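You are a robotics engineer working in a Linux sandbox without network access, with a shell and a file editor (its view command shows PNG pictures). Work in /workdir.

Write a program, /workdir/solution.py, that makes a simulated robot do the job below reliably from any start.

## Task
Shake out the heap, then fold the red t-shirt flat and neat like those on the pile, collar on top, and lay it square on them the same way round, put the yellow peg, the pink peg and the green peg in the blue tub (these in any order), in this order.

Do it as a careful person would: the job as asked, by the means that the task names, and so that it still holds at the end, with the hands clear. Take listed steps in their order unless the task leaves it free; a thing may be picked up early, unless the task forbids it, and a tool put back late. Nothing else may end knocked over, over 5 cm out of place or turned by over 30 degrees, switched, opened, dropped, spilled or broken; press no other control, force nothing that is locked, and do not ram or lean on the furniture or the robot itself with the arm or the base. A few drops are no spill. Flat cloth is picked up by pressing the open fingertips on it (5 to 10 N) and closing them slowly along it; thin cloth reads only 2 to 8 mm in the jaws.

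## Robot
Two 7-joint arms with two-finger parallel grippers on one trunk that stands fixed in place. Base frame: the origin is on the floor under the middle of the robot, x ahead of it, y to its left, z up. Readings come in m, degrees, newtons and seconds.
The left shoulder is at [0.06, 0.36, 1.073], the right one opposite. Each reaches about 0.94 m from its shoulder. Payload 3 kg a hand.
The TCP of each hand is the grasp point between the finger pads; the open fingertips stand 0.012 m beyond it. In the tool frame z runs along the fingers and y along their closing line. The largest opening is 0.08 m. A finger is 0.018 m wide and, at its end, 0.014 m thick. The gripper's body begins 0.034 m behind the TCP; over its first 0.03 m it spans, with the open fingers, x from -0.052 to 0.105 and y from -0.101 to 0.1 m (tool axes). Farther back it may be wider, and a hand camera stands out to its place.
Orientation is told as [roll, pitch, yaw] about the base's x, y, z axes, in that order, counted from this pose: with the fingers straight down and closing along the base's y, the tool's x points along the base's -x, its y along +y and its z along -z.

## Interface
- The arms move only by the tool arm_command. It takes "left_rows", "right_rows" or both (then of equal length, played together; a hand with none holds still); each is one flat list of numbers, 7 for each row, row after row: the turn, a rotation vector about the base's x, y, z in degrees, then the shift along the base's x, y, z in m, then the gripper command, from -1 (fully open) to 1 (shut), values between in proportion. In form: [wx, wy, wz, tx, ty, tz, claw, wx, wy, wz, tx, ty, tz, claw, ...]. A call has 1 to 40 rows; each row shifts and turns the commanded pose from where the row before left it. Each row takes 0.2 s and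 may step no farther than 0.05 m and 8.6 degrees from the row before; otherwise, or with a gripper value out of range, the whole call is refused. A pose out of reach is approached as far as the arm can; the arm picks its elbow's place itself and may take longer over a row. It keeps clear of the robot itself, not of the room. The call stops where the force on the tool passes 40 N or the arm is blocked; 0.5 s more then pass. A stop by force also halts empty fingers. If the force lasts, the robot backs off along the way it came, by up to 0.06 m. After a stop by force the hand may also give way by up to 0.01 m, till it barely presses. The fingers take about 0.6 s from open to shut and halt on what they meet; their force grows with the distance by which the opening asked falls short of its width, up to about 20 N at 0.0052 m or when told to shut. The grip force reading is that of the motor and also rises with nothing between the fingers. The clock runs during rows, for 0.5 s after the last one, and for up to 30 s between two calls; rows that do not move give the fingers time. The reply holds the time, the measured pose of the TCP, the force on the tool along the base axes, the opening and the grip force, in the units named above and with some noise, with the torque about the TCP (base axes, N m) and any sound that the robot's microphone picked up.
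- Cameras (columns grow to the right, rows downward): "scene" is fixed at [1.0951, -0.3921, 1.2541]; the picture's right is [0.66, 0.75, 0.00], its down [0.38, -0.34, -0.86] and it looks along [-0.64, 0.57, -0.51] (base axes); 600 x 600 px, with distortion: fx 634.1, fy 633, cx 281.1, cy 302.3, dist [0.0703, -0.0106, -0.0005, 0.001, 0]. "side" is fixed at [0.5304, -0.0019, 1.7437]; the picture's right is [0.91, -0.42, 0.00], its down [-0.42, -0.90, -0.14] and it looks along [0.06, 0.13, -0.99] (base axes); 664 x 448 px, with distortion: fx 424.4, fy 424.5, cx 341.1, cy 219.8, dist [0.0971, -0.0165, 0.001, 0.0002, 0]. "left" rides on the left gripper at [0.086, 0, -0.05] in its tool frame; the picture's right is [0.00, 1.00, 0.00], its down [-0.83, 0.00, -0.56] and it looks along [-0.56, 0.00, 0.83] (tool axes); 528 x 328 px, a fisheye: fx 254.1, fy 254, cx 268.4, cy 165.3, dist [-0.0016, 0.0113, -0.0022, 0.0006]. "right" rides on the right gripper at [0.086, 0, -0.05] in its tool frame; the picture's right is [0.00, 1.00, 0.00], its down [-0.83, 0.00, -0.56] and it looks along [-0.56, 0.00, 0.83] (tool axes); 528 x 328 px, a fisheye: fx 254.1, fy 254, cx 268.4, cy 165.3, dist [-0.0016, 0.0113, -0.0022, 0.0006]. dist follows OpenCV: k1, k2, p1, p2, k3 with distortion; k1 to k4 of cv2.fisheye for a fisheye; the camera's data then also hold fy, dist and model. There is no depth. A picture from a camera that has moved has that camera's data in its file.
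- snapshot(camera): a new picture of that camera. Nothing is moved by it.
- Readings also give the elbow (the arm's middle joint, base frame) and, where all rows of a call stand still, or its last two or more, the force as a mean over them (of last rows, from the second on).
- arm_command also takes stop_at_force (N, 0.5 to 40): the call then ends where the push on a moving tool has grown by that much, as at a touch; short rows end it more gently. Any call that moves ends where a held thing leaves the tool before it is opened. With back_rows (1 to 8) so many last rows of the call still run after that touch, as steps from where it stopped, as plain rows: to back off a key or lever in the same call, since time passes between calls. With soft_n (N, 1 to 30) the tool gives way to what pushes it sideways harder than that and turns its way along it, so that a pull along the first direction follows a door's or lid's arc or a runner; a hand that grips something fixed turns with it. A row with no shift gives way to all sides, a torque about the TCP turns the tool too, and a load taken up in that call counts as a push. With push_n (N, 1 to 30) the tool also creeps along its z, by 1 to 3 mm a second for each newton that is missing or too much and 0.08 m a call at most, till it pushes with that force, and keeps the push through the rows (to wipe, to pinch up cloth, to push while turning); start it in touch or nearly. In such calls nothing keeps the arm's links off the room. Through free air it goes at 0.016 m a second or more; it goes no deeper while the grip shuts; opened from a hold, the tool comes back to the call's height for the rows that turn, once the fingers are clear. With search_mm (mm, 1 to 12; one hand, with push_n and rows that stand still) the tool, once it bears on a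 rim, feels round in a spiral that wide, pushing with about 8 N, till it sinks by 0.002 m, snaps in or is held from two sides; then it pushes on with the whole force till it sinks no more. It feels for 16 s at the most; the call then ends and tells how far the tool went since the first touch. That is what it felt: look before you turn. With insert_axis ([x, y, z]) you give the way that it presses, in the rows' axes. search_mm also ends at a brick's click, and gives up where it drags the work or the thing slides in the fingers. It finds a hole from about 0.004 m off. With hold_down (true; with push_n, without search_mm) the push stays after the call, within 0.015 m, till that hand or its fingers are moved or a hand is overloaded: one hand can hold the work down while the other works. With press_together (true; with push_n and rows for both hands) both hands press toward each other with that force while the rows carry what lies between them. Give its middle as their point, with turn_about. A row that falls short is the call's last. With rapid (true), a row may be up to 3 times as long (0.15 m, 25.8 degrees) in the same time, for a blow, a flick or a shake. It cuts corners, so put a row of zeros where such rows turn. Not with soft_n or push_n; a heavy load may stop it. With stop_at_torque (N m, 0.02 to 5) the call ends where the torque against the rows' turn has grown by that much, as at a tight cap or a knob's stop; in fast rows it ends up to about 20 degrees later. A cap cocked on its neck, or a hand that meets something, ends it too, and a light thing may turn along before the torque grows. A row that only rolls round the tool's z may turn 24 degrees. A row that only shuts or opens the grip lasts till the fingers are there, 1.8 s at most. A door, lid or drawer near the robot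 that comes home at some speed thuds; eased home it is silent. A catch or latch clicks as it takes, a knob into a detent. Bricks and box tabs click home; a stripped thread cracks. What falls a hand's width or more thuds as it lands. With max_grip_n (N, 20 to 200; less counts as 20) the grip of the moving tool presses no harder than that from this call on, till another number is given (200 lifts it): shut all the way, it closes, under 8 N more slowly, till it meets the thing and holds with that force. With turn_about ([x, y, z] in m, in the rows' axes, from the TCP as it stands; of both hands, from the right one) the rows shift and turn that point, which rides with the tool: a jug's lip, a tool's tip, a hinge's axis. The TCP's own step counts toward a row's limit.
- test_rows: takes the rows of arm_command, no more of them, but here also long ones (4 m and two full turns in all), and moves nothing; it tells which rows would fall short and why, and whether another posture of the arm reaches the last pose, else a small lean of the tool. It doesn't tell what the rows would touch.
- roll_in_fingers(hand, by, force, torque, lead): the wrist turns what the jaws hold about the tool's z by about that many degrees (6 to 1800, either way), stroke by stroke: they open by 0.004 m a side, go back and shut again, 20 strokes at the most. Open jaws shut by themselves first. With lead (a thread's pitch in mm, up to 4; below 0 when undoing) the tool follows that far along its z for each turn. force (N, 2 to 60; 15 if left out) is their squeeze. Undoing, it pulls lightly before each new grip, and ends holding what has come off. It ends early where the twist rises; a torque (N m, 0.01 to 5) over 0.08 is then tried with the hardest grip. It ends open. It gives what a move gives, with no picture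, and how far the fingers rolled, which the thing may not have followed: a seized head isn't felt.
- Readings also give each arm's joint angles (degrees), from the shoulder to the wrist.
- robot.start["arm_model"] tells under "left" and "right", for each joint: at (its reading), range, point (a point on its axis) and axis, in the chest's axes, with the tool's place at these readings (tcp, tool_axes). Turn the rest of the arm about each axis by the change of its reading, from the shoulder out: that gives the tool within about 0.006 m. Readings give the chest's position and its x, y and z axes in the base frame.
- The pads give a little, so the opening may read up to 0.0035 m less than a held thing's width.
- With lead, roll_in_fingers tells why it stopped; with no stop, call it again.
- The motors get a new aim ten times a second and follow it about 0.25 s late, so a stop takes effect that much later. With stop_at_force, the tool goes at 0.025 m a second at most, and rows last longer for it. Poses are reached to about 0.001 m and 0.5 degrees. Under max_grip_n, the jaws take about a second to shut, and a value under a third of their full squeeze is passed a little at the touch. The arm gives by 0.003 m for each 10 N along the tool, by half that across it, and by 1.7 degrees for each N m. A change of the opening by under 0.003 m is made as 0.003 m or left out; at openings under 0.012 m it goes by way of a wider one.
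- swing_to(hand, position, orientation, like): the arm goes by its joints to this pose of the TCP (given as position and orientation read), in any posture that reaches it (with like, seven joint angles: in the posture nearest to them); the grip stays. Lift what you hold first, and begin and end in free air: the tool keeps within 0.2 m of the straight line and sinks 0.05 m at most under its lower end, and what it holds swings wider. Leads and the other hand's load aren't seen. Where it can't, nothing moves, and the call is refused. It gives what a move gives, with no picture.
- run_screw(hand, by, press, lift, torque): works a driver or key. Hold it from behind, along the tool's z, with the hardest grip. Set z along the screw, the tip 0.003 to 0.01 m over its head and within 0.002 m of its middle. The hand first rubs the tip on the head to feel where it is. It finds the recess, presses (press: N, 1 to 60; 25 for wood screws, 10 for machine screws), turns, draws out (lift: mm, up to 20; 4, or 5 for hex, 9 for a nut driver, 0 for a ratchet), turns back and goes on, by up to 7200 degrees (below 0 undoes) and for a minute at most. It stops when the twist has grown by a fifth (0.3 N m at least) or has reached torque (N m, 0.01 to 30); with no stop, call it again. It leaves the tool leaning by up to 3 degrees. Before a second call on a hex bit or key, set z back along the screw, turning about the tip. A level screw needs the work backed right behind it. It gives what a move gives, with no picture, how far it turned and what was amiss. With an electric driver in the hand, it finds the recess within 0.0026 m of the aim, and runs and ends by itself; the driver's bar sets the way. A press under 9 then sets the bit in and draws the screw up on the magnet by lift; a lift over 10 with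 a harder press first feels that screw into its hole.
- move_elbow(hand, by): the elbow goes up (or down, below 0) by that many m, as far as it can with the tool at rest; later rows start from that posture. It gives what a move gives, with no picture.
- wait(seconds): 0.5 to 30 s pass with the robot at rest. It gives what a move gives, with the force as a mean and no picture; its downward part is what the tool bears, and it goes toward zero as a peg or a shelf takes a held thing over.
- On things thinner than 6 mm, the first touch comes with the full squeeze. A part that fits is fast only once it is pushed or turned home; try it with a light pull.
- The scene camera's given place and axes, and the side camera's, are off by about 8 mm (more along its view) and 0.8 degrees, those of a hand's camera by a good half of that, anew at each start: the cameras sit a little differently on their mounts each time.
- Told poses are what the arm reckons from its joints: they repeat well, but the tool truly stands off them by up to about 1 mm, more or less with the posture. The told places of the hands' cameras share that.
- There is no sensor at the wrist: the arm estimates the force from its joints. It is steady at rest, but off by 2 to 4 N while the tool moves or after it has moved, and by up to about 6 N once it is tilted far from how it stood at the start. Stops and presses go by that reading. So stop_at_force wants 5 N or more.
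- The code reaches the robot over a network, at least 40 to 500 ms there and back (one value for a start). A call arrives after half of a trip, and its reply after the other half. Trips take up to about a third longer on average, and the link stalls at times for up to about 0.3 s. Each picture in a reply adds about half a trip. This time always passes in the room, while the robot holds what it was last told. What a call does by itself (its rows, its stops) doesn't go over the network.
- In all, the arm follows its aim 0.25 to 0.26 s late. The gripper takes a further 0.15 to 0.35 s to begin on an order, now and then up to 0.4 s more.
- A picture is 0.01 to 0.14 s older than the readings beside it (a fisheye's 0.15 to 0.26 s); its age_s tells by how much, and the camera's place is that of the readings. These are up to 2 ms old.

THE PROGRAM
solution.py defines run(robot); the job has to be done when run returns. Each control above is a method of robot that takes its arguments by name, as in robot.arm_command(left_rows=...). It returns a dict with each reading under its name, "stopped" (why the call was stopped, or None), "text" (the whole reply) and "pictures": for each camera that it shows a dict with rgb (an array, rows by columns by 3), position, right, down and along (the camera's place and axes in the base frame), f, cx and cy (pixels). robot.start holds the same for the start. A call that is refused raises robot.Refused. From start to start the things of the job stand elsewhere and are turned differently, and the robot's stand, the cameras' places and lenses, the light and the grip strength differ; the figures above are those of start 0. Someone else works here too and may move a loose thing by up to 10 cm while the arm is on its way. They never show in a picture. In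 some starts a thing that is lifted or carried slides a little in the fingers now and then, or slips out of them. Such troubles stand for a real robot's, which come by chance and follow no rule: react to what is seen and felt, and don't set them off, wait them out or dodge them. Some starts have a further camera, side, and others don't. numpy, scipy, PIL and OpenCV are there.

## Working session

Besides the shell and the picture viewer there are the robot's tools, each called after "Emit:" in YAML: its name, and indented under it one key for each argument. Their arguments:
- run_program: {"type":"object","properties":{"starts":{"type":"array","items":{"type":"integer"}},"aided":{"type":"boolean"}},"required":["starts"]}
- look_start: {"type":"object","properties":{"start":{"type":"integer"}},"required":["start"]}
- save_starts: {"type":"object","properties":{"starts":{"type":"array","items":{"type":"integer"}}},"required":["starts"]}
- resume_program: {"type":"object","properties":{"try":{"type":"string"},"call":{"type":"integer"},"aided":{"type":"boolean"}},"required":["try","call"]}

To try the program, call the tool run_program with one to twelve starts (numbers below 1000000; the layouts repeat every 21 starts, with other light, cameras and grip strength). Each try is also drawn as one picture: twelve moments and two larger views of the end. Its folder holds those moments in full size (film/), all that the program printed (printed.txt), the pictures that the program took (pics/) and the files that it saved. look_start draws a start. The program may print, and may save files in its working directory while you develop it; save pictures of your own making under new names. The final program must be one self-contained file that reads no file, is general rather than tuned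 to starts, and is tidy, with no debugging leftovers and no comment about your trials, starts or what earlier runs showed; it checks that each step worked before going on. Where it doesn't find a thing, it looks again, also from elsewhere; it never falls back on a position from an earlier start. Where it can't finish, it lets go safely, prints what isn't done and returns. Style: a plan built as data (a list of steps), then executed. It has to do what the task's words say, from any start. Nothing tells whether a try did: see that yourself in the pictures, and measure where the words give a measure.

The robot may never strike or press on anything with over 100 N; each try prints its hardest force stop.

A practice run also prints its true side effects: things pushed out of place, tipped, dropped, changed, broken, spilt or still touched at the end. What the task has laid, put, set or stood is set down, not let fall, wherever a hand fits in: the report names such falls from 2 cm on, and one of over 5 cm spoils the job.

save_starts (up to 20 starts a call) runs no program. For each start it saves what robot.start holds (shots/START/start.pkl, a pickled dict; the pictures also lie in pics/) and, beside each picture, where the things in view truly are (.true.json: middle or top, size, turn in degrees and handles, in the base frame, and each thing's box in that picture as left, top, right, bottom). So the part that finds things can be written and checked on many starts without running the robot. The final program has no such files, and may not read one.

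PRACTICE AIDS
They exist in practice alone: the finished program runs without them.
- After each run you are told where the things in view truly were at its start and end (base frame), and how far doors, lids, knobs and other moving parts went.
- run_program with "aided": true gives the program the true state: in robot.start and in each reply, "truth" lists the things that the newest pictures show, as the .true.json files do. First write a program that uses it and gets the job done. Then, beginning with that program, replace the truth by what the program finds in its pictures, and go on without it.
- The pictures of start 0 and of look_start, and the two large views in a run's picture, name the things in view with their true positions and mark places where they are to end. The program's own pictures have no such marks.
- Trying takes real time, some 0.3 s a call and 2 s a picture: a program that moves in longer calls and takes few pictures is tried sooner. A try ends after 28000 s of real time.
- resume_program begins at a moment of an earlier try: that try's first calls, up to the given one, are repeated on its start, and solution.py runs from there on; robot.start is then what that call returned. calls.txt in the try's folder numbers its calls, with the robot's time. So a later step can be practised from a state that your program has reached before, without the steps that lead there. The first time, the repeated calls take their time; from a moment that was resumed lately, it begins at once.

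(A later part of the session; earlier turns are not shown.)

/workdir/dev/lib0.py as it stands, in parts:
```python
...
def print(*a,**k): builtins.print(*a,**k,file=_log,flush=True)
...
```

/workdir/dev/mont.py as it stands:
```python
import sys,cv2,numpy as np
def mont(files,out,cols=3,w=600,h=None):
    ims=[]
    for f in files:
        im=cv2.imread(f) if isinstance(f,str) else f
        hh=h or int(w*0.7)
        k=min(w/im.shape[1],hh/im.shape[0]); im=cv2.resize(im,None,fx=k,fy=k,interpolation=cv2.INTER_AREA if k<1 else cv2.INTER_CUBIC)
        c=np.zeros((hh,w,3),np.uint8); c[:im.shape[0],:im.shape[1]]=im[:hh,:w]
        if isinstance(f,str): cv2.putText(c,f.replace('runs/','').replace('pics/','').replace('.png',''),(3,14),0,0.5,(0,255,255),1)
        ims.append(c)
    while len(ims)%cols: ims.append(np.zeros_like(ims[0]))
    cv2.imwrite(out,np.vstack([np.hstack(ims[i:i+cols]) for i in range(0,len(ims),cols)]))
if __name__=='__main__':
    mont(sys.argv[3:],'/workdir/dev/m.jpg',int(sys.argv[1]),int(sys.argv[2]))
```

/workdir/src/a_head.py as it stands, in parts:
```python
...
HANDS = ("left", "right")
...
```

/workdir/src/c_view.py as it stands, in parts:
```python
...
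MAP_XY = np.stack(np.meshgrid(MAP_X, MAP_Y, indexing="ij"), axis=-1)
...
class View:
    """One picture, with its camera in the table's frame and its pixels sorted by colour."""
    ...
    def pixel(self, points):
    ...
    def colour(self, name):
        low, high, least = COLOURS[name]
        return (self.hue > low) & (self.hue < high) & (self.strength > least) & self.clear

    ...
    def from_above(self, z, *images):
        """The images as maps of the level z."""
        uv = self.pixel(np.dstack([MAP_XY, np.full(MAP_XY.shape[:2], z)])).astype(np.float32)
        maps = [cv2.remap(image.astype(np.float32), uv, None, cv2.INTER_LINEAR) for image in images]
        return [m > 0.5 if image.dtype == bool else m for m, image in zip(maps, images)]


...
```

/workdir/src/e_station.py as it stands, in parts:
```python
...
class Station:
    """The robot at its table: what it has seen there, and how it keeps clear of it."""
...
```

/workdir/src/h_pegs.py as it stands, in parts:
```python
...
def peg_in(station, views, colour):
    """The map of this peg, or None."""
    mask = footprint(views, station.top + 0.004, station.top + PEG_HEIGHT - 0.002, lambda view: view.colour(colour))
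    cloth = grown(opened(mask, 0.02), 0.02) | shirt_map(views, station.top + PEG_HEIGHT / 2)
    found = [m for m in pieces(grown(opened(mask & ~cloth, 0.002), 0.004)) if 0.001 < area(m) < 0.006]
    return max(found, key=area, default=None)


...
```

Emit:
run_program:
  starts: [0,1,2,3,4,5,6,7,8,9,10,11]
  aided: true

```text
start 0: the program ran to its end; ended at 15 s after 8 calls; force stops 1, the hardest at 40 N; side effects: none; picture: runs/030_start0/film.png
truly, at the start (base frame, m): small red t-shirt middle [0.77, -0.113, 0.775], its own corners (two of the hem, then the upper outer ends) [[0.763, -0.157, 0.741], [0.743, -0.107, 0.742], [0.76, 0.003, 0.741], [0.828, -0.153, 0.741]], the middle of its top edge [0.771, -0.083, 0.796], 18% lying open; yellow peg middle [0.555, 0.381, 0.749], turned -144.0 degrees; peg tub top [0.643, 0.187, 0.744], turned -58.0 degrees; pink peg middle [0.641, 0.384, 0.749], turned -94.0 degrees; green peg middle [0.702, 0.365, 0.749], turned -90.0 degrees; blue tub middle [0.643, 0.187, 0.765], turned -58.0 degrees
truly, at the end (base frame, m): small red t-shirt middle [0.77, -0.113, 0.775], its own corners (two of the hem, then the upper outer ends) [[0.763, -0.157, 0.741], [0.743, -0.107, 0.742], [0.76, 0.003, 0.741], [0.828, -0.153, 0.741]], the middle of its top edge [0.771, -0.083, 0.796], 18% lying open; yellow peg middle [0.555, 0.381, 0.749], turned -144.0 degrees; peg tub top [0.643, 0.187, 0.744], turned -58.0 degrees; pink peg middle [0.641, 0.384, 0.749], turned -94.0 degrees; green peg middle [0.702, 0.365, 0.749], turned -90.0 degrees; washing basket middle [0.791, -0.487, 0.785], turned -5.0 degrees; blue tub middle [0.643, 0.187, 0.765], turned -58.0 degrees
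Trouble('stopped in row 10 (right hand): the force on the tool passed its limit at 40 N (the readings are from after the stop); the commanded pose is now the measured one')

start 1: the program ran to its end; ended at 13 s after 8 calls; force stops 1, the hardest at 40 N; side effects: none; picture: runs/030_start1/film.png
truly, at the start (base frame, m): small red t-shirt middle [0.773, -0.041, 0.772], its own corners (two of the hem, then the upper outer ends) [[0.694, -0.046, 0.741], [0.766, -0.037, 0.741], [0.822, -0.139, 0.741], [0.718, 0.036, 0.741]], the middle of its top edge [0.857, -0.063, 0.745], 21% lying open; yellow peg middle [0.574, 0.437, 0.749], turned -91.0 degrees; peg tub top [0.632, 0.259, 0.744], turned -89.0 degrees; pink peg middle [0.634, 0.416, 0.749], turned -93.0 degrees; green peg middle [0.701, 0.436, 0.749], turned -104.0 degrees; blue tub middle [0.632, 0.259, 0.765], turned -89.0 degrees
truly, at the end (base frame, m): small red t-shirt middle [0.773, -0.041, 0.772], its own corners (two of the hem, then the upper outer ends) [[0.694, -0.046, 0.741], [0.766, -0.037, 0.741], [0.822, -0.139, 0.741], [0.718, 0.036, 0.741]], the middle of its top edge [0.857, -0.063, 0.745], 21% lying open; yellow peg middle [0.574, 0.437, 0.749], turned -91.0 degrees; peg tub top [0.632, 0.259, 0.744], turned -89.0 degrees; pink peg middle [0.634, 0.416, 0.749], turned -93.0 degrees; green peg middle [0.701, 0.436, 0.749], turned -104.0 degrees; washing basket middle [0.779, -0.447, 0.785], turned -5.0 degrees; blue tub middle [0.632, 0.259, 0.765], turned -89.0 degrees; folded green t-shirt middle [0.849, 0.23, 0.771], turned -86.0 degrees
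Trouble('stopped in row 10 (right hand): the force on the tool passed its limit at 40 N (the readings are from after the stop); the commanded pose is now the measured one')

start 2: the program ran to its end; ended at 14 s after 8 calls; force stops 1, the hardest at 40 N; side effects: none; picture: runs/030_start2/film.png
truly, at the start (base frame, m): small red t-shirt middle [0.767, -0.11, 0.772], its own corners (two of the hem, then the upper outer ends) [[0.846, -0.105, 0.741], [0.774, -0.114, 0.741], [0.718, -0.011, 0.741], [0.822, -0.186, 0.741]], the middle of its top edge [0.683, -0.087, 0.745], 20% lying open; yellow peg middle [0.584, 0.412, 0.749], turned -92.0 degrees; peg tub top [0.608, 0.218, 0.744], turned -97.0 degrees; pink peg middle [0.635, 0.358, 0.749], turned -83.0 degrees; green peg middle [0.687, 0.375, 0.749], turned -92.0 degrees; blue tub middle [0.608, 0.218, 0.765], turned -97.0 degrees
truly, at the end (base frame, m): small red t-shirt middle [0.767, -0.11, 0.772], its own corners (two of the hem, then the upper outer ends) [[0.846, -0.105, 0.741], [0.774, -0.114, 0.741], [0.718, -0.011, 0.741], [0.822, -0.186, 0.741]], the middle of its top edge [0.683, -0.087, 0.745], 20% lying open; yellow peg middle [0.584, 0.412, 0.749], turned -92.0 degrees; peg tub top [0.608, 0.218, 0.744], turned -97.0 degrees; pink peg middle [0.635, 0.358, 0.749], turned -83.0 degrees; green peg middle [0.687, 0.375, 0.749], turned -92.0 degrees; washing basket middle [0.721, -0.519, 0.785], turned -4.0 degrees; blue tub middle [0.608, 0.218, 0.765], turned -97.0 degrees
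Trouble('stopped in row 10 (right hand): the force on the tool passed its limit at 40 N (the readings are from after the stop); the commanded pose is now the measured one')

start 3: the program ran to its end; ended at 108 s after 65 calls; force stops 0; side effects: none; picture: runs/030_start3/film.png
truly, at the start (base frame, m): small red t-shirt middle [0.77, -0.063, 0.775], its own corners (two of the hem, then the upper outer ends) [[0.763, -0.107, 0.741], [0.743, -0.057, 0.742], [0.76, 0.053, 0.741], [0.828, -0.103, 0.741]], the middle of its top edge [0.771, -0.033, 0.796], 18% lying open; yellow peg middle [0.561, 0.465, 0.749], turned 102.0 degrees; peg tub top [0.635, 0.287, 0.744], turned -67.0 degrees; pink peg middle [0.621, 0.459, 0.749], turned -80.0 degrees; green peg middle [0.69, 0.451, 0.749], turned -70.0 degrees; blue tub middle [0.635, 0.287, 0.765], turned -67.0 degrees; folded green t-shirt middle [0.889, 0.269, 0.771], turned -95.0 degrees; folded blue t-shirt middle [0.89, 0.266, 0.75], turned -97.0 degrees
truly, at the end (base frame, m): small red t-shirt middle [0.77, -0.063, 0.775], its own corners (two of the hem, then the upper outer ends) [[0.763, -0.107, 0.741], [0.743, -0.057, 0.742], [0.76, 0.053, 0.741], [0.828, -0.103, 0.741]], the middle of its top edge [0.771, -0.033, 0.796], 18% lying open; yellow peg middle [0.663, 0.299, 0.753], turned 111.0 degrees; peg tub top [0.638, 0.288, 0.744], turned -67.0 degrees; pink peg middle [0.666, 0.299, 0.771], turned -69.0 degrees; green peg middle [0.616, 0.275, 0.753], turned -70.0 degrees; blue tub middle [0.638, 0.288, 0.765], turned -67.0 degrees; washing basket middle [0.726, -0.458, 0.785], turned -2.0 degrees; folded green t-shirt middle [0.889, 0.269, 0.771], turned -95.0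 degrees; folded blue t-shirt middle [0.89, 0.266, 0.75], turned -97.0 degrees

start 4: the program ran to its end; ended at 16 s after 8 calls; force stops 1, the hardest at 40 N; side effects: none; picture: runs/030_start4/film.png
truly, at the start (base frame, m): small red t-shirt middle [0.773, -0.041, 0.772], its own corners (two of the hem, then the upper outer ends) [[0.694, -0.046, 0.741], [0.766, -0.037, 0.741], [0.822, -0.139, 0.741], [0.718, 0.036, 0.741]], the middle of its top edge [0.857, -0.063, 0.745], 21% lying open; yellow peg middle [0.564, 0.46, 0.749], turned -70.0 degrees; peg tub top [0.62, 0.277, 0.744], turned -76.0 degrees; pink peg middle [0.629, 0.464, 0.749], turned -107.0 degrees; green peg middle [0.702, 0.442, 0.749], turned -91.0 degrees; blue tub middle [0.62, 0.277, 0.765], turned -76.0 degrees
truly, at the end (base frame, m): small red t-shirt middle [0.773, -0.041, 0.772], its own corners (two of the hem, then the upper outer ends) [[0.694, -0.046, 0.741], [0.766, -0.037, 0.741], [0.822, -0.139, 0.741], [0.718, 0.036, 0.741]], the middle of its top edge [0.857, -0.063, 0.745], 21% lying open; yellow peg middle [0.564, 0.46, 0.749], turned -70.0 degrees; peg tub top [0.62, 0.277, 0.744], turned -76.0 degrees; pink peg middle [0.629, 0.464, 0.749], turned -107.0 degrees; green peg middle [0.702, 0.442, 0.749], turned -91.0 degrees; washing basket middle [0.804, -0.445, 0.785], turned 0.0 degrees; blue tub middle [0.62, 0.277, 0.765], turned -76.0 degrees
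Trouble('stopped in row 11 (right hand): the force on the tool passed its limit at 40 N (the readings are from after the stop); the commanded pose is now the measured one')

start 5: the program ran to its end; ended at 111 s after 63 calls; force stops 0; side effects: none; picture: runs/030_start5/film.png
truly, at the start (base frame, m): small red t-shirt middle [0.767, -0.009, 0.772], its own corners (two of the hem, then the upper outer ends) [[0.846, -0.005, 0.741], [0.774, -0.014, 0.741], [0.718, 0.089, 0.741], [0.822, -0.086, 0.741]], the middle of its top edge [0.683, 0.013, 0.745], 20% lying open; yellow peg middle [0.57, 0.5, 0.749], turned -91.0 degrees; peg tub top [0.624, 0.276, 0.744], turned -72.0 degrees; pink peg middle [0.629, 0.446, 0.749], turned -101.0 degrees; green peg middle [0.688, 0.472, 0.749], turned -105.0 degrees; blue tub middle [0.624, 0.276, 0.765], turned -72.0 degrees
truly, at the end (base frame, m): small red t-shirt middle [0.767, -0.009, 0.772], its own corners (two of the hem, then the upper outer ends) [[0.846, -0.005, 0.741], [0.774, -0.014, 0.741], [0.718, 0.089, 0.741], [0.822, -0.086, 0.741]], the middle of its top edge [0.683, 0.013, 0.745], 20% lying open; yellow peg middle [0.644, 0.282, 0.753], turned -72.0 degrees; peg tub top [0.618, 0.274, 0.744], turned -72.0 degrees; pink peg middle [0.643, 0.279, 0.771], turned -74.0 degrees; green peg middle [0.591, 0.261, 0.753], turned -67.0 degrees; blue tub middle [0.618, 0.274, 0.765], turned -72.0 degrees; folded green t-shirt middle [0.891, 0.378, 0.771], turned -93.0 degrees; folded blue t-shirt middle [0.892, 0.376, 0.75], turned -95.0 degrees; washing basket middle [0.791, -0.361, 0.785], turned 8.0 degrees

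start 6: the program ran to its end; ended at 61 s after 35 calls; force stops 0; side effects: none; picture: runs/030_start6/film.png
truly, at the start (base frame, m): small red t-shirt middle [0.767, -0.109, 0.772], its own corners (two of the hem, then the upper outer ends) [[0.846, -0.105, 0.741], [0.774, -0.114, 0.741], [0.718, -0.011, 0.741], [0.822, -0.186, 0.741]], the middle of its top edge [0.683, -0.087, 0.745], 20% lying open; yellow peg middle [0.555, 0.422, 0.749], turned -33.0 degrees; peg tub top [0.606, 0.209, 0.744], turned -86.0 degrees; pink peg middle [0.634, 0.337, 0.749], turned -102.0 degrees; green peg middle [0.705, 0.384, 0.749], turned -111.0 degrees; blue tub middle [0.606, 0.209, 0.765], turned -86.0 degrees
truly, at the end (base frame, m): small red t-shirt middle [0.767, -0.109, 0.772], its own corners (two of the hem, then the upper outer ends) [[0.846, -0.105, 0.741], [0.774, -0.114, 0.741], [0.718, -0.011, 0.741], [0.822, -0.186, 0.741]], the middle of its top edge [0.683, -0.087, 0.745], 20% lying open; yellow peg middle [0.636, 0.21, 0.753], turned -85.0 degrees; peg tub top [0.607, 0.209, 0.744], turned -86.0 degrees; pink peg middle [0.634, 0.337, 0.749], turned -102.0 degrees; green peg middle [0.705, 0.384, 0.749], turned -111.0 degrees; washing basket middle [0.726, -0.488, 0.785], turned -11.0 degrees
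Trouble('the yellow peg is not to be seen')

start 7: the program ran to its end; ended at 130 s after 69 calls; force stops 0; side effects: none; picture: runs/030_start7/film.png
truly, at the start (base frame, m): small red t-shirt middle [0.77, -0.037, 0.775], its own corners (two of the hem, then the upper outer ends) [[0.777, 0.007, 0.741], [0.797, -0.043, 0.742], [0.779, -0.153, 0.741], [0.712, 0.003, 0.741]], the middle of its top edge [0.769, -0.066, 0.797], 18% lying open; yellow peg middle [0.584, 0.42, 0.749], turned -93.0 degrees; peg tub top [0.641, 0.296, 0.744], turned -94.0 degrees; pink peg middle [0.63, 0.442, 0.749], turned -83.0 degrees; green peg middle [0.684, 0.449, 0.749], turned -96.0 degrees; blue tub middle [0.641, 0.296, 0.765], turned -94.0 degrees
truly, at the end (base frame, m): small red t-shirt middle [0.77, -0.037, 0.775], its own corners (two of the hem, then the upper outer ends) [[0.777, 0.007, 0.741], [0.797, -0.043, 0.742], [0.779, -0.153, 0.741], [0.712, 0.003, 0.741]], the middle of its top edge [0.769, -0.066, 0.797], 18% lying open; yellow peg middle [0.659, 0.295, 0.753], turned -95.0 degrees; peg tub top [0.634, 0.296, 0.744], turned -94.0 degrees; pink peg middle [0.659, 0.292, 0.771], turned -94.0 degrees; green peg middle [0.603, 0.293, 0.753], turned -93.0 degrees; blue tub middle [0.634, 0.296, 0.765], turned -94.0 degrees; folded green t-shirt middle [0.874, 0.338, 0.771], turned -69.0 degrees; folded blue t-shirt middle [0.875, 0.34, 0.75], turned -71.0 degrees; washing basket middle [0.797, -0.43, 0.785], turned 1.0 degrees

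start 8: the program ran to its end; ended at 95 s after 65 calls; force stops 0; side effects: none; picture: runs/030_start8/film.png
truly, at the start (base frame, m): small red t-shirt middle [0.77, -0.013, 0.775], its own corners (two of the hem, then the upper outer ends) [[0.763, -0.057, 0.741], [0.743, -0.007, 0.742], [0.76, 0.103, 0.741], [0.828, -0.053, 0.741]], the middle of its top edge [0.771, 0.017, 0.796], 18% lying open; yellow peg middle [0.57, 0.49, 0.749], turned -93.0 degrees; peg tub top [0.626, 0.324, 0.744], turned -85.0 degrees; pink peg middle [0.633, 0.49, 0.749], turned -107.0 degrees; green peg middle [0.709, 0.501, 0.749], turned -59.0 degrees; blue tub middle [0.626, 0.324, 0.765], turned -85.0 degrees
truly, at the end (base frame, m): small red t-shirt middle [0.77, -0.013, 0.775], its own corners (two of the hem, then the upper outer ends) [[0.763, -0.057, 0.741], [0.743, -0.007, 0.742], [0.76, 0.103, 0.741], [0.828, -0.053, 0.741]], the middle of its top edge [0.771, 0.017, 0.796], 18% lying open; yellow peg middle [0.643, 0.324, 0.753], turned -88.0 degrees; peg tub top [0.618, 0.322, 0.744], turned -85.0 degrees; pink peg middle [0.643, 0.321, 0.771], turned -81.0 degrees; green peg middle [0.588, 0.317, 0.753], turned -83.0 degrees; blue tub middle [0.618, 0.322, 0.765], turned -85.0 degrees; washing basket middle [0.727, -0.413, 0.785], turned 3.0 degrees; folded green t-shirt middle [0.863, 0.312, 0.771], turned -106.0 degrees; folded blue t-shirt middle [0.864, 0.311, 0.75], turned -107.0 degrees

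start 9: the program ran to its end; ended at 15 s after 7 calls; force stops 0; side effects: none; picture: runs/030_start9/film.png
truly, at the start (base frame, m): small red t-shirt middle [0.536, -0.549, 0.772], its own corners (two of the hem, then the upper outer ends) [[0.595, -0.601, 0.741], [0.538, -0.557, 0.741], [0.57, -0.445, 0.741], [0.52, -0.642, 0.741]], the middle of its top edge [0.492, -0.474, 0.745], 20% lying open; yellow peg middle [0.719, -0.091, 0.749], turned -122.0 degrees; peg tub top [0.666, -0.24, 0.744], turned -145.0 degrees; pink peg middle [0.784, -0.109, 0.749], turned -138.0 degrees; green peg middle [0.786, -0.166, 0.749], turned -136.0 degrees
truly, at the end (base frame, m): small red t-shirt middle [0.536, -0.549, 0.772], its own corners (two of the hem, then the upper outer ends) [[0.595, -0.601, 0.741], [0.538, -0.557, 0.741], [0.57, -0.445, 0.741], [0.52, -0.642, 0.741]], the middle of its top edge [0.492, -0.474, 0.745], 20% lying open; yellow peg middle [0.719, -0.091, 0.749], turned -122.0 degrees; peg tub top [0.666, -0.24, 0.744], turned -145.0 degrees; pink peg middle [0.784, -0.109, 0.749], turned -138.0 degrees; green peg middle [0.786, -0.166, 0.749], turned -136.0 degrees; washing basket middle [0.277, -0.837, 0.785], turned -58.0 degrees; blue tub middle [0.666, -0.24, 0.765], turned -145.0 degrees
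Trouble('the right hand fell short of [ 0.534 -0.124  0.792 90.     0.     0.   ] at [ 0.536 -0.123  0.903 89.85  -0.4    0.001]')

start 10: the program ran to its end; ended at 144 s after 109 calls; force stops 0; side effects: none; picture: runs/030_start10/film.png
truly, at the start (base frame, m): small red t-shirt middle [0.773, 0.009, 0.772], its own corners (two of the hem, then the upper outer ends) [[0.694, 0.004, 0.741], [0.766, 0.013, 0.741], [0.822, -0.089, 0.741], [0.718, 0.086, 0.741]], the middle of its top edge [0.857, -0.013, 0.745], 21% lying open; yellow peg middle [0.57, 0.49, 0.749], turned -90.0 degrees; peg tub top [0.642, 0.324, 0.744], turned -57.0 degrees; pink peg middle [0.627, 0.47, 0.749], turned -91.0 degrees; green peg middle [0.683, 0.474, 0.749], turned -94.0 degrees; blue tub middle [0.642, 0.324, 0.765], turned -57.0 degrees
truly, at the end (base frame, m): small red t-shirt middle [0.773, 0.009, 0.772], its own corners (two of the hem, then the upper outer ends) [[0.694, 0.004, 0.741], [0.766, 0.013, 0.741], [0.822, -0.089, 0.741], [0.718, 0.086, 0.741]], the middle of its top edge [0.857, -0.013, 0.745], 21% lying open; yellow peg middle [0.66, 0.34, 0.753], turned -56.0 degrees; peg tub top [0.642, 0.324, 0.744], turned -57.0 degrees; pink peg middle [0.662, 0.339, 0.771], turned -59.0 degrees; green peg middle [0.683, 0.474, 0.749], turned -94.0 degrees; folded green t-shirt middle [0.881, 0.332, 0.771], turned -87.0 degrees; folded blue t-shirt middle [0.885, 0.335, 0.75], turned -89.0 degrees; blue tub middle [0.642, 0.324, 0.765], turned -57.0 degrees; washing basket middle [0.794, -0.364, 0.785], turned 12.0 degrees
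The green peg needs another go: it has gone from where it lay
The green peg needs another go: it has gone from where it lay
The green peg needs another go: it has gone from where it lay
The green peg needs another go: it has gone from where it lay
The green peg needs another go: it has gone from where it lay
The green peg needs another go: it has gone from where it lay
Trouble('the green peg is not in the tub')

start 11: the program ran to its end; ended at 62 s after 35 calls; force stops 0; side effects: none; picture: runs/030_start11/film.png
truly, at the start (base frame, m): small red t-shirt middle [0.77, -0.113, 0.775], its own corners (two of the hem, then the upper outer ends) [[0.763, -0.157, 0.741], [0.743, -0.107, 0.742], [0.76, 0.003, 0.741], [0.828, -0.153, 0.741]], the middle of its top edge [0.771, -0.083, 0.796], 18% lying open; yellow peg middle [0.547, 0.441, 0.749], turned 102.0 degrees; peg tub top [0.607, 0.237, 0.744], turned -88.0 degrees; pink peg middle [0.625, 0.406, 0.749], turned -75.0 degrees; green peg middle [0.677, 0.394, 0.749], turned -85.0 degrees; blue tub middle [0.607, 0.237, 0.765], turned -88.0 degrees
truly, at the end (base frame, m): small red t-shirt middle [0.77, -0.113, 0.775], its own corners (two of the hem, then the upper outer ends) [[0.763, -0.157, 0.741], [0.743, -0.107, 0.742], [0.76, 0.003, 0.741], [0.828, -0.153, 0.741]], the middle of its top edge [0.771, -0.083, 0.796], 18% lying open; yellow peg middle [0.632, 0.237, 0.753], turned 91.0 degrees; peg tub top [0.607, 0.237, 0.744], turned -88.0 degrees; pink peg middle [0.625, 0.406, 0.749], turned -75.0 degrees; green peg middle [0.677, 0.394, 0.749], turned -85.0 degrees; washing basket middle [0.768, -0.492, 0.785], turned -1.0 degrees
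Trouble('the yellow peg is not to be seen')
```

```bash
cd /workdir; for n in 0 1 4 3 5 7; do grep -E "stop_at_force|TOP|TABLE|LANE" runs/030_start$n/log.txt | head -4 | cut -c1-200; done; grep -hE "TABLE|LANE" runs/030_start{2,6,8,9,10,11}/log.txt; grep -E "#[5-8] " runs/030_start0/log.txt | cut -c1-200; grep -A12 "^PEG near" runs/030_start5/log.txt | head -16 | cut -c1-200; grep -hE "^TUB|^PEG" runs/030_start{5,10}/log.txt | sed 's/array//g; s/np.float64//g' | cut -c1-170 | head -24
```

```text
TABLE -0.75 0.5140000000000002 [-0.406  0.194]
LANE [-0.356  0.124] 0.4800000000000004
  #8 t=15.0 w=14 {'stop_at_force': 6} R[ 0.543 -0.223  0.753][ 0  0 89]F[ 0.5 -2.   1.4] 20.2mm 0.2N stopped in row 10 (right hand): the force on the tool passed its limit at 40 N (the readings are fr
    if not arms.move({"right": shifted(p, dz=-0.08)}, speed=0.025, stop_at_force=6):
TABLE 0.25 0.5080000000000002 [-0.355  0.245]
LANE [-0.342  0.172] 0.5140000000000005
  #8 t=12.7 w=18 {'stop_at_force': 6} R[ 0.541 -0.181  0.753][ 0  0 90]F[ 0.7 -0.7 -1.2] 20.5mm 0.0N stopped in row 10 (right hand): the force on the tool passed its limit at 40 N (the readings are fr
    if not arms.move({"right": shifted(p, dz=-0.08)}, speed=0.025, stop_at_force=6):
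TABLE 0.0 0.5100000000000002 [-0.346  0.254]
LANE [-0.346  0.196] 0.5424140719773556
  #8 t=15.5 w=18 {'stop_at_force': 6} R[ 0.543 -0.176  0.752][ 0  0 90]F[0.  0.1 0.8] 20.0mm 0.1N stopped in row 11 (right hand): the force on the tool passed its limit at 40 N (the readings are from 
    if not arms.move({"right": shifted(p, dz=-0.08)}, speed=0.025, stop_at_force=6):
TABLE -0.25 0.5060000000000002 [-0.358  0.242]
LANE [-0.334  0.216] 0.5500000000000005
  #8 t=15.2 w=16 {'stop_at_force': 6} R[ 0.537 -0.16   0.752][ 0  0 90]F[-0.2  0.3  0.1] 20.4mm 0.0N stopped in row 10 (right hand): the force on the tool changed by as much as was asked; the commande
TOP 0.74
TABLE 0.0 0.5140000000000002 [-0.315  0.285]
LANE [-0.238  0.22 ] 0.4580000000000004
  #8 t=15.8 w=20 {'stop_at_force': 6} R[ 0.546 -0.107  0.752][ 0  0 90]F[-1.3  0.9  0.8] 19.9mm 0.0N stopped in row 11 (right hand): the force on the tool changed by as much as was asked; the commande
TOP 0.7403
TABLE -0.25 0.5120000000000002 [-0.341  0.259]
LANE [-0.314  0.246] 0.5600000000000005
  #8 t=17.3 w=18 {'stop_at_force': 6} R[ 0.544 -0.137  0.752][ 0  0 90]F[ 2.2  0.6 -0.4] 20.3mm 0.1N stopped in row 10 (right hand): the force on the tool changed by as much as was asked; the commande
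TOP 0.7404999999999999
TABLE 0.0 0.5120000000000002 [-0.408  0.192]
LANE [-0.404  0.16 ] 0.5640000000000005
TABLE 0.75 0.5080000000000002 [-0.417  0.183]
LANE [-0.358  0.146] 0.5040000000000004
TABLE 0.0 0.5120000000000002 [-0.31  0.29]
LANE [-0.302  0.238] 0.5400000000000005
TABLE -45.25 0.5020000000000002 [-0.303  0.297]
LANE [-0.278  0.23 ] 0.5080000000000005
TABLE 0.0 0.5100000000000002 [-0.297  0.303]
LANE [-0.236  0.252] 0.48800000000000043
TABLE -0.25 0.5140000000000002 [-0.401  0.199]
LANE [-0.374  0.158] 0.5320000000000005
  #7 t=12.2 w=13  R[ 0.544 -0.223  0.793][ 0  0 89]F[ 0.7 -1.6  1.4] 20.2mm 0.0N  
  #8 t=15.0 w=14 {'stop_at_force': 6} R[ 0.543 -0.223  0.753][ 0  0 89]F[ 0.5 -2.   1.4] 20.2mm 0.2N stopped in row 10 (right hand): the force on the tool passed its limit at 40 N (the readings are fr
PEG near (array([0.569, 0.494]), 90.0, array([0.088, 0.03 ])) [  0.569   0.494   0.757 -90.      0.      0.   ]
  #19 t=35.2 w=40  L[0.569 0.494 0.787][  0   0 -90]F[ 0.7 -0.7  0.6] 40.0mm 0.0N  
  #20 t=37.5 w=42 {'stop_at_force': 6} L[0.569 0.494 0.757][  0   0 -90]F[1.5 0.3 0.4] 40.0mm 0.0N  
  #21 t=38.9 w=43  L[0.569 0.494 0.757][  0   0 -90]F[2.  1.1 0.8] 15.9mm 29.9N  
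  #22 t=42.8 w=46  L[0.65  0.276 0.816][  0   0 -72]F[0.7 0.  1.3] 15.9mm 29.8N  
  #23 t=45.8 w=50 {'stop_at_force': 6} L[0.65  0.277 0.764][  0   0 -72]F[ 0.7 -1.4  0.6] 15.9mm 29.7N  
  #24 t=47.3 w=51  L[0.65  0.277 0.764][  0   0 -71]F[ 0.6 -1.   0.8] 28.1mm 0.0N  
  #25 t=48.7 w=52  L[0.65  0.277 0.88 ][  0   0 -71]F[-0.3 -0.6  0.1] 28.1mm 0.1N  
  #26 t=51.3 w=54  L[0.634 0.459 1.071][  0   0 -90]F[0.6 0.2 0.5] 79.8mm 0.1N  
DUMP v06_over call 27 
TUB [0.622 0.271] 18.434947967529297 [0.14  0.118] ('truly', array([0.624, 0.276, 0.765]), np.float64(-72.0))
  #28 t=53.4 w=56  L[0.633 0.459 1.07 ][  0   0 -90]F[-0.3  0.8  0.2] 79.8mm 0.1N  
DUMP v07_over call 29 
--
PEG near (array([0.628, 0.442]), 81.8698959350586, array([0.095, 0.032])) [  0.627   0.433   0.757 -98.13    0.     -0.   ]
  #40 t=69.9 w=74  L[0.627 0.433 0.788][  0   0 -98]F[ 1.1 -0.8  0.3] 39.7mm 0.1N  
TUB [0.622 0.27 ] 18.434947967529297 [0.141 0.118] ('truly', ([0.624, 0.276, 0.765]), (-72.0))
PEG yellow (([0.566, 0.497]), 90.0, ([0.086, 0.028])) ('truly', ([0.57 , 0.5  , 0.749]), (-91.0))
PEG near (([0.569, 0.494]), 90.0, ([0.088, 0.03 ])) [  0.569   0.494   0.757 -90.      0.      0.   ]
TUB [0.622 0.271] 18.434947967529297 [0.14  0.118] ('truly', ([0.624, 0.276, 0.765]), (-72.0))
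PEG yellow (([0.647, 0.273]), 112.83365440368652, ([0.066, 0.021])) ('truly', ([0.647, 0.283, 0.753]), (-72.0))
TUB [0.622 0.271] 18.434947967529297 [0.14  0.118] ('truly', ([0.624, 0.276, 0.765]), (-72.0))
PEG pink (([0.626, 0.444]), 80.53767395019531, ([0.091, 0.032])) ('truly', ([0.629, 0.446, 0.749]), (-101.0))
PEG near (([0.628, 0.442]), 81.8698959350586, ([0.095, 0.032])) [  0.627   0.433   0.757 -98.13    0.     -0.   ]
TUB [0.622 0.271] 18.970407485961914 [0.14  0.118] ('truly', ([0.624, 0.276, 0.765]), (-72.0))
PEG pink (([0.649, 0.259]), 108.43494606018066, ([0.097, 0.034])) ('truly', ([0.647, 0.281, 0.771]), (-74.0))
TUB [0.622 0.27 ] 18.434947967529297 [0.14  0.118] ('truly', ([0.624, 0.276, 0.765]), (-72.0))
PEG green (([0.686, 0.471]), 75.96380615234375, ([0.094, 0.033])) ('truly', ([0.688, 0.472, 0.749]), (-105.0))
PEG near (([0.683, 0.47 ]), 71.5650405883789, ([0.099, 0.032])) [   0.683    0.47     0.757 -108.435    0.      -0.   ]
TUB [0.616 0.269] 18.43494987487793 [0.14  0.118] ('truly', ([0.618, 0.274, 0.765]), (-72.0))
PEG green (([0.588, 0.248]), 116.56505012512207, ([0.068, 0.024])) ('truly', ([0.591, 0.261, 0.753]), (-67.0))
TUB [0.642 0.319] 33.6900634765625 [0.133 0.114] ('truly', ([0.642, 0.324, 0.765]), (-57.0))
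PEG yellow (([0.571, 0.481]), 86.8201675415039, ([0.087, 0.027])) ('truly', ([0.57 , 0.49 , 0.749]), (-90.0))
PEG near (([0.572, 0.48 ]), 90.0, ([0.08 , 0.028])) [  0.572   0.48    0.758 -90.      0.     -0.   ]
TUB [0.642 0.319] 33.6900634765625 [0.134 0.114] ('truly', ([0.642, 0.324, 0.765]), (-57.0))
PEG yellow (([0.665, 0.322]), 119.05460548400879, ([0.062, 0.022])) ('truly', ([0.66 , 0.34 , 0.753]), (-56.0))
TUB [0.642 0.319] 32.47119140625 [0.134 0.114] ('truly', ([0.642, 0.324, 0.765]), (-57.0))
PEG pink (([0.629, 0.464]), 90.0, ([0.088, 0.03 ])) ('truly', ([0.627, 0.47 , 0.749]), (-91.0))
PEG near (([0.63 , 0.461]), 90.0, ([0.082, 0.028])) [  0.63    0.461   0.758 -90.      0.      0.   ]
TUB [0.642 0.319] 32.47119140625 [0.134 0.114] ('truly', ([0.642, 0.324, 0.765]), (-57.0))
```

```bash
cd /workdir && python3 dev/mont.py 4 400 runs/030_start{0,9,10}/v02_look.jpg runs/030_start6/v0[3-7]*.jpg runs/030_start10/v1[2-3]*.jpg runs/030_start5/v1[0-4]*.jpg | head; ls runs/030_start5/*.jpg | wc -l
```

```text
15
```

View /workdir/dev/m.jpg

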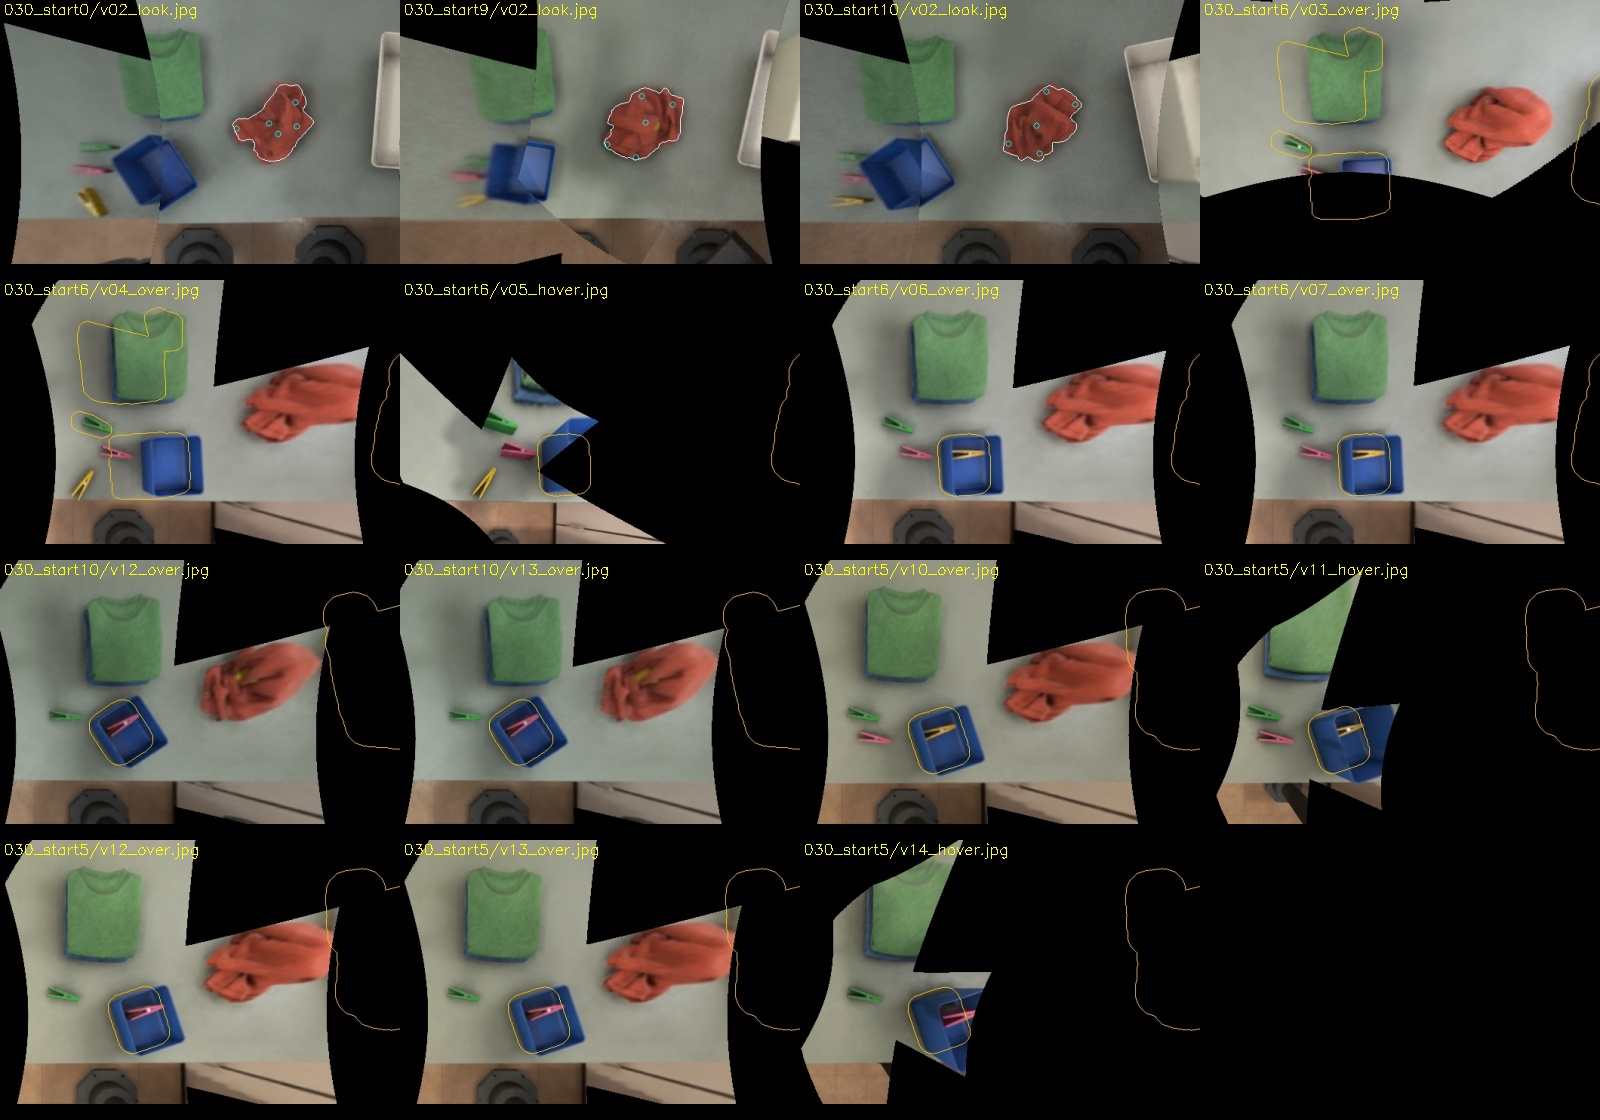

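```bash
cd /workdir && cat > dev/lib.py <<'EOF'
import pickle,glob,re,os,time
for _f in sorted(glob.glob('/workdir/src/[a-y]_*.py')): exec(compile(open(_f).read(),_f,'exec'))
np.set_printoptions(precision=3,suppress=True,linewidth=200)
def note(*a): pass
def dump(*a): pass
def truth(*a): pass
def shot(*a): pass
def load(f,frame=0):
    d=pickle.load(open(f,'rb')); vs=[]
    for p,c in zip(d['views'],d['clear']):
        v=View(p,d.get('frame',frame)); v.clear=np.unpackbits(c)[:v.clear.size].reshape(v.clear.shape)>0; vs.append(v)
    return vs,d['z']
class NoRobot:
    start={h+'_finger_gap':0.08 for h in HANDS}
def station_of(f):
    d=pickle.load(open(f,'rb')); st=Station(NoRobot()); st.views,z=load(f); st.top=z-0.006; st.edge=d.get('edge') or 0.512; st.lane=d.get('lane'); st.arms.frame=d.get('frame',0); st.truth=d.get('truth'); st.own=d.get('own')
    return st
def top(views,z):
    acc=np.zeros((*MAP_XY.shape[:2],3)); W=np.zeros(MAP_XY.shape[:2])+1e-9
    for v in views:
        rgb,c=v.from_above(z,v.picture['rgb'],v.clear); w=c/(np.linalg.norm(MAP_XY-v.position[:2],axis=2)**2+0.05)**6
        acc+=rgb*w[...,None]; W+=w
    return np.ascontiguousarray((acc/W[...,None]).astype(np.uint8)[...,::-1])
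def sheet(ims,cols,out='/workdir/dev/m.jpg'):
    ims=list(ims)
    while len(ims)%cols: ims.append(np.zeros_like(ims[0]))
    cv2.imwrite(out,np.vstack([np.hstack(ims[i:i+cols]) for i in range(0,len(ims),cols)]))
EOF
cat > dev/t_peg.py <<'EOF'
exec(open('/workdir/dev/lib.py').read())
ims=[]
for f in ['030_start6/v06_over','030_start11/v06_over','030_start10/v14_hover','030_start8/v12_over']:
    st=station_of(f'runs/{f}.pkl'); v=st.views[0]; im=v.picture['rgb'][...,::-1].copy(); m=np.zeros_like(im)
    for c,col in (('yellow',(0,255,255)),('pink',(255,0,255)),('green',(0,255,0)),('blue',(255,0,0)),('red',(0,0,255))): m[v.colour(c)]=col
    m[~v.clear]=60
    ims+=[im,m]
    for c in ('yellow','pink','green'):
        t=st.truth[c+' peg']; u=v.pixel(np.array(t['centre'])+(0,0,0.008)).round().astype(int)
        if 5<u[1]<320 and 5<u[0]<520:
            w=np.s_[u[1]-5:u[1]+6,u[0]-5:u[0]+6]; h,s=v.hue[w].ravel(),v.strength[w].ravel(); k=np.argsort(v.rgb[w][...,2].ravel()/(v.rgb[w].sum(2).ravel()))[:15]
            print(f,c,np.median(h[k]).round(),np.median(s[k]).round(2), peg_in(st,[v],c) is not None)
sheet([cv2.resize(i,None,fx=.75,fy=.75) for i in ims],4)
EOF
python3 dev/t_peg.py
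```

```text
030_start6/v06_over yellow -71.0 0.77 False
030_start6/v06_over pink 21.0 0.67 True
030_start6/v06_over green -139.0 0.89 True
030_start11/v06_over yellow -72.0 0.66 False
030_start11/v06_over pink 24.0 0.74 True
030_start11/v06_over green -139.0 0.77 True
030_start10/v14_hover yellow 23.0 0.67 False
030_start10/v14_hover pink 23.0 1.15 True
030_start10/v14_hover green -139.0 0.85 TrueTraceback (most recent call last):
  File "/workdir/dev/t_peg.py", line 4, in <module>
    st=station_of(f'runs/{f}.pkl'); v=st.views[0]; im=v.picture['rgb'][...,::-1].copy(); m=np.zeros_like(im)
  File "<string>", line 16, in station_of
FileNotFoundError: [Errno 2] No such file or directory: 'runs/030_start8/v12_over.pkl'
```

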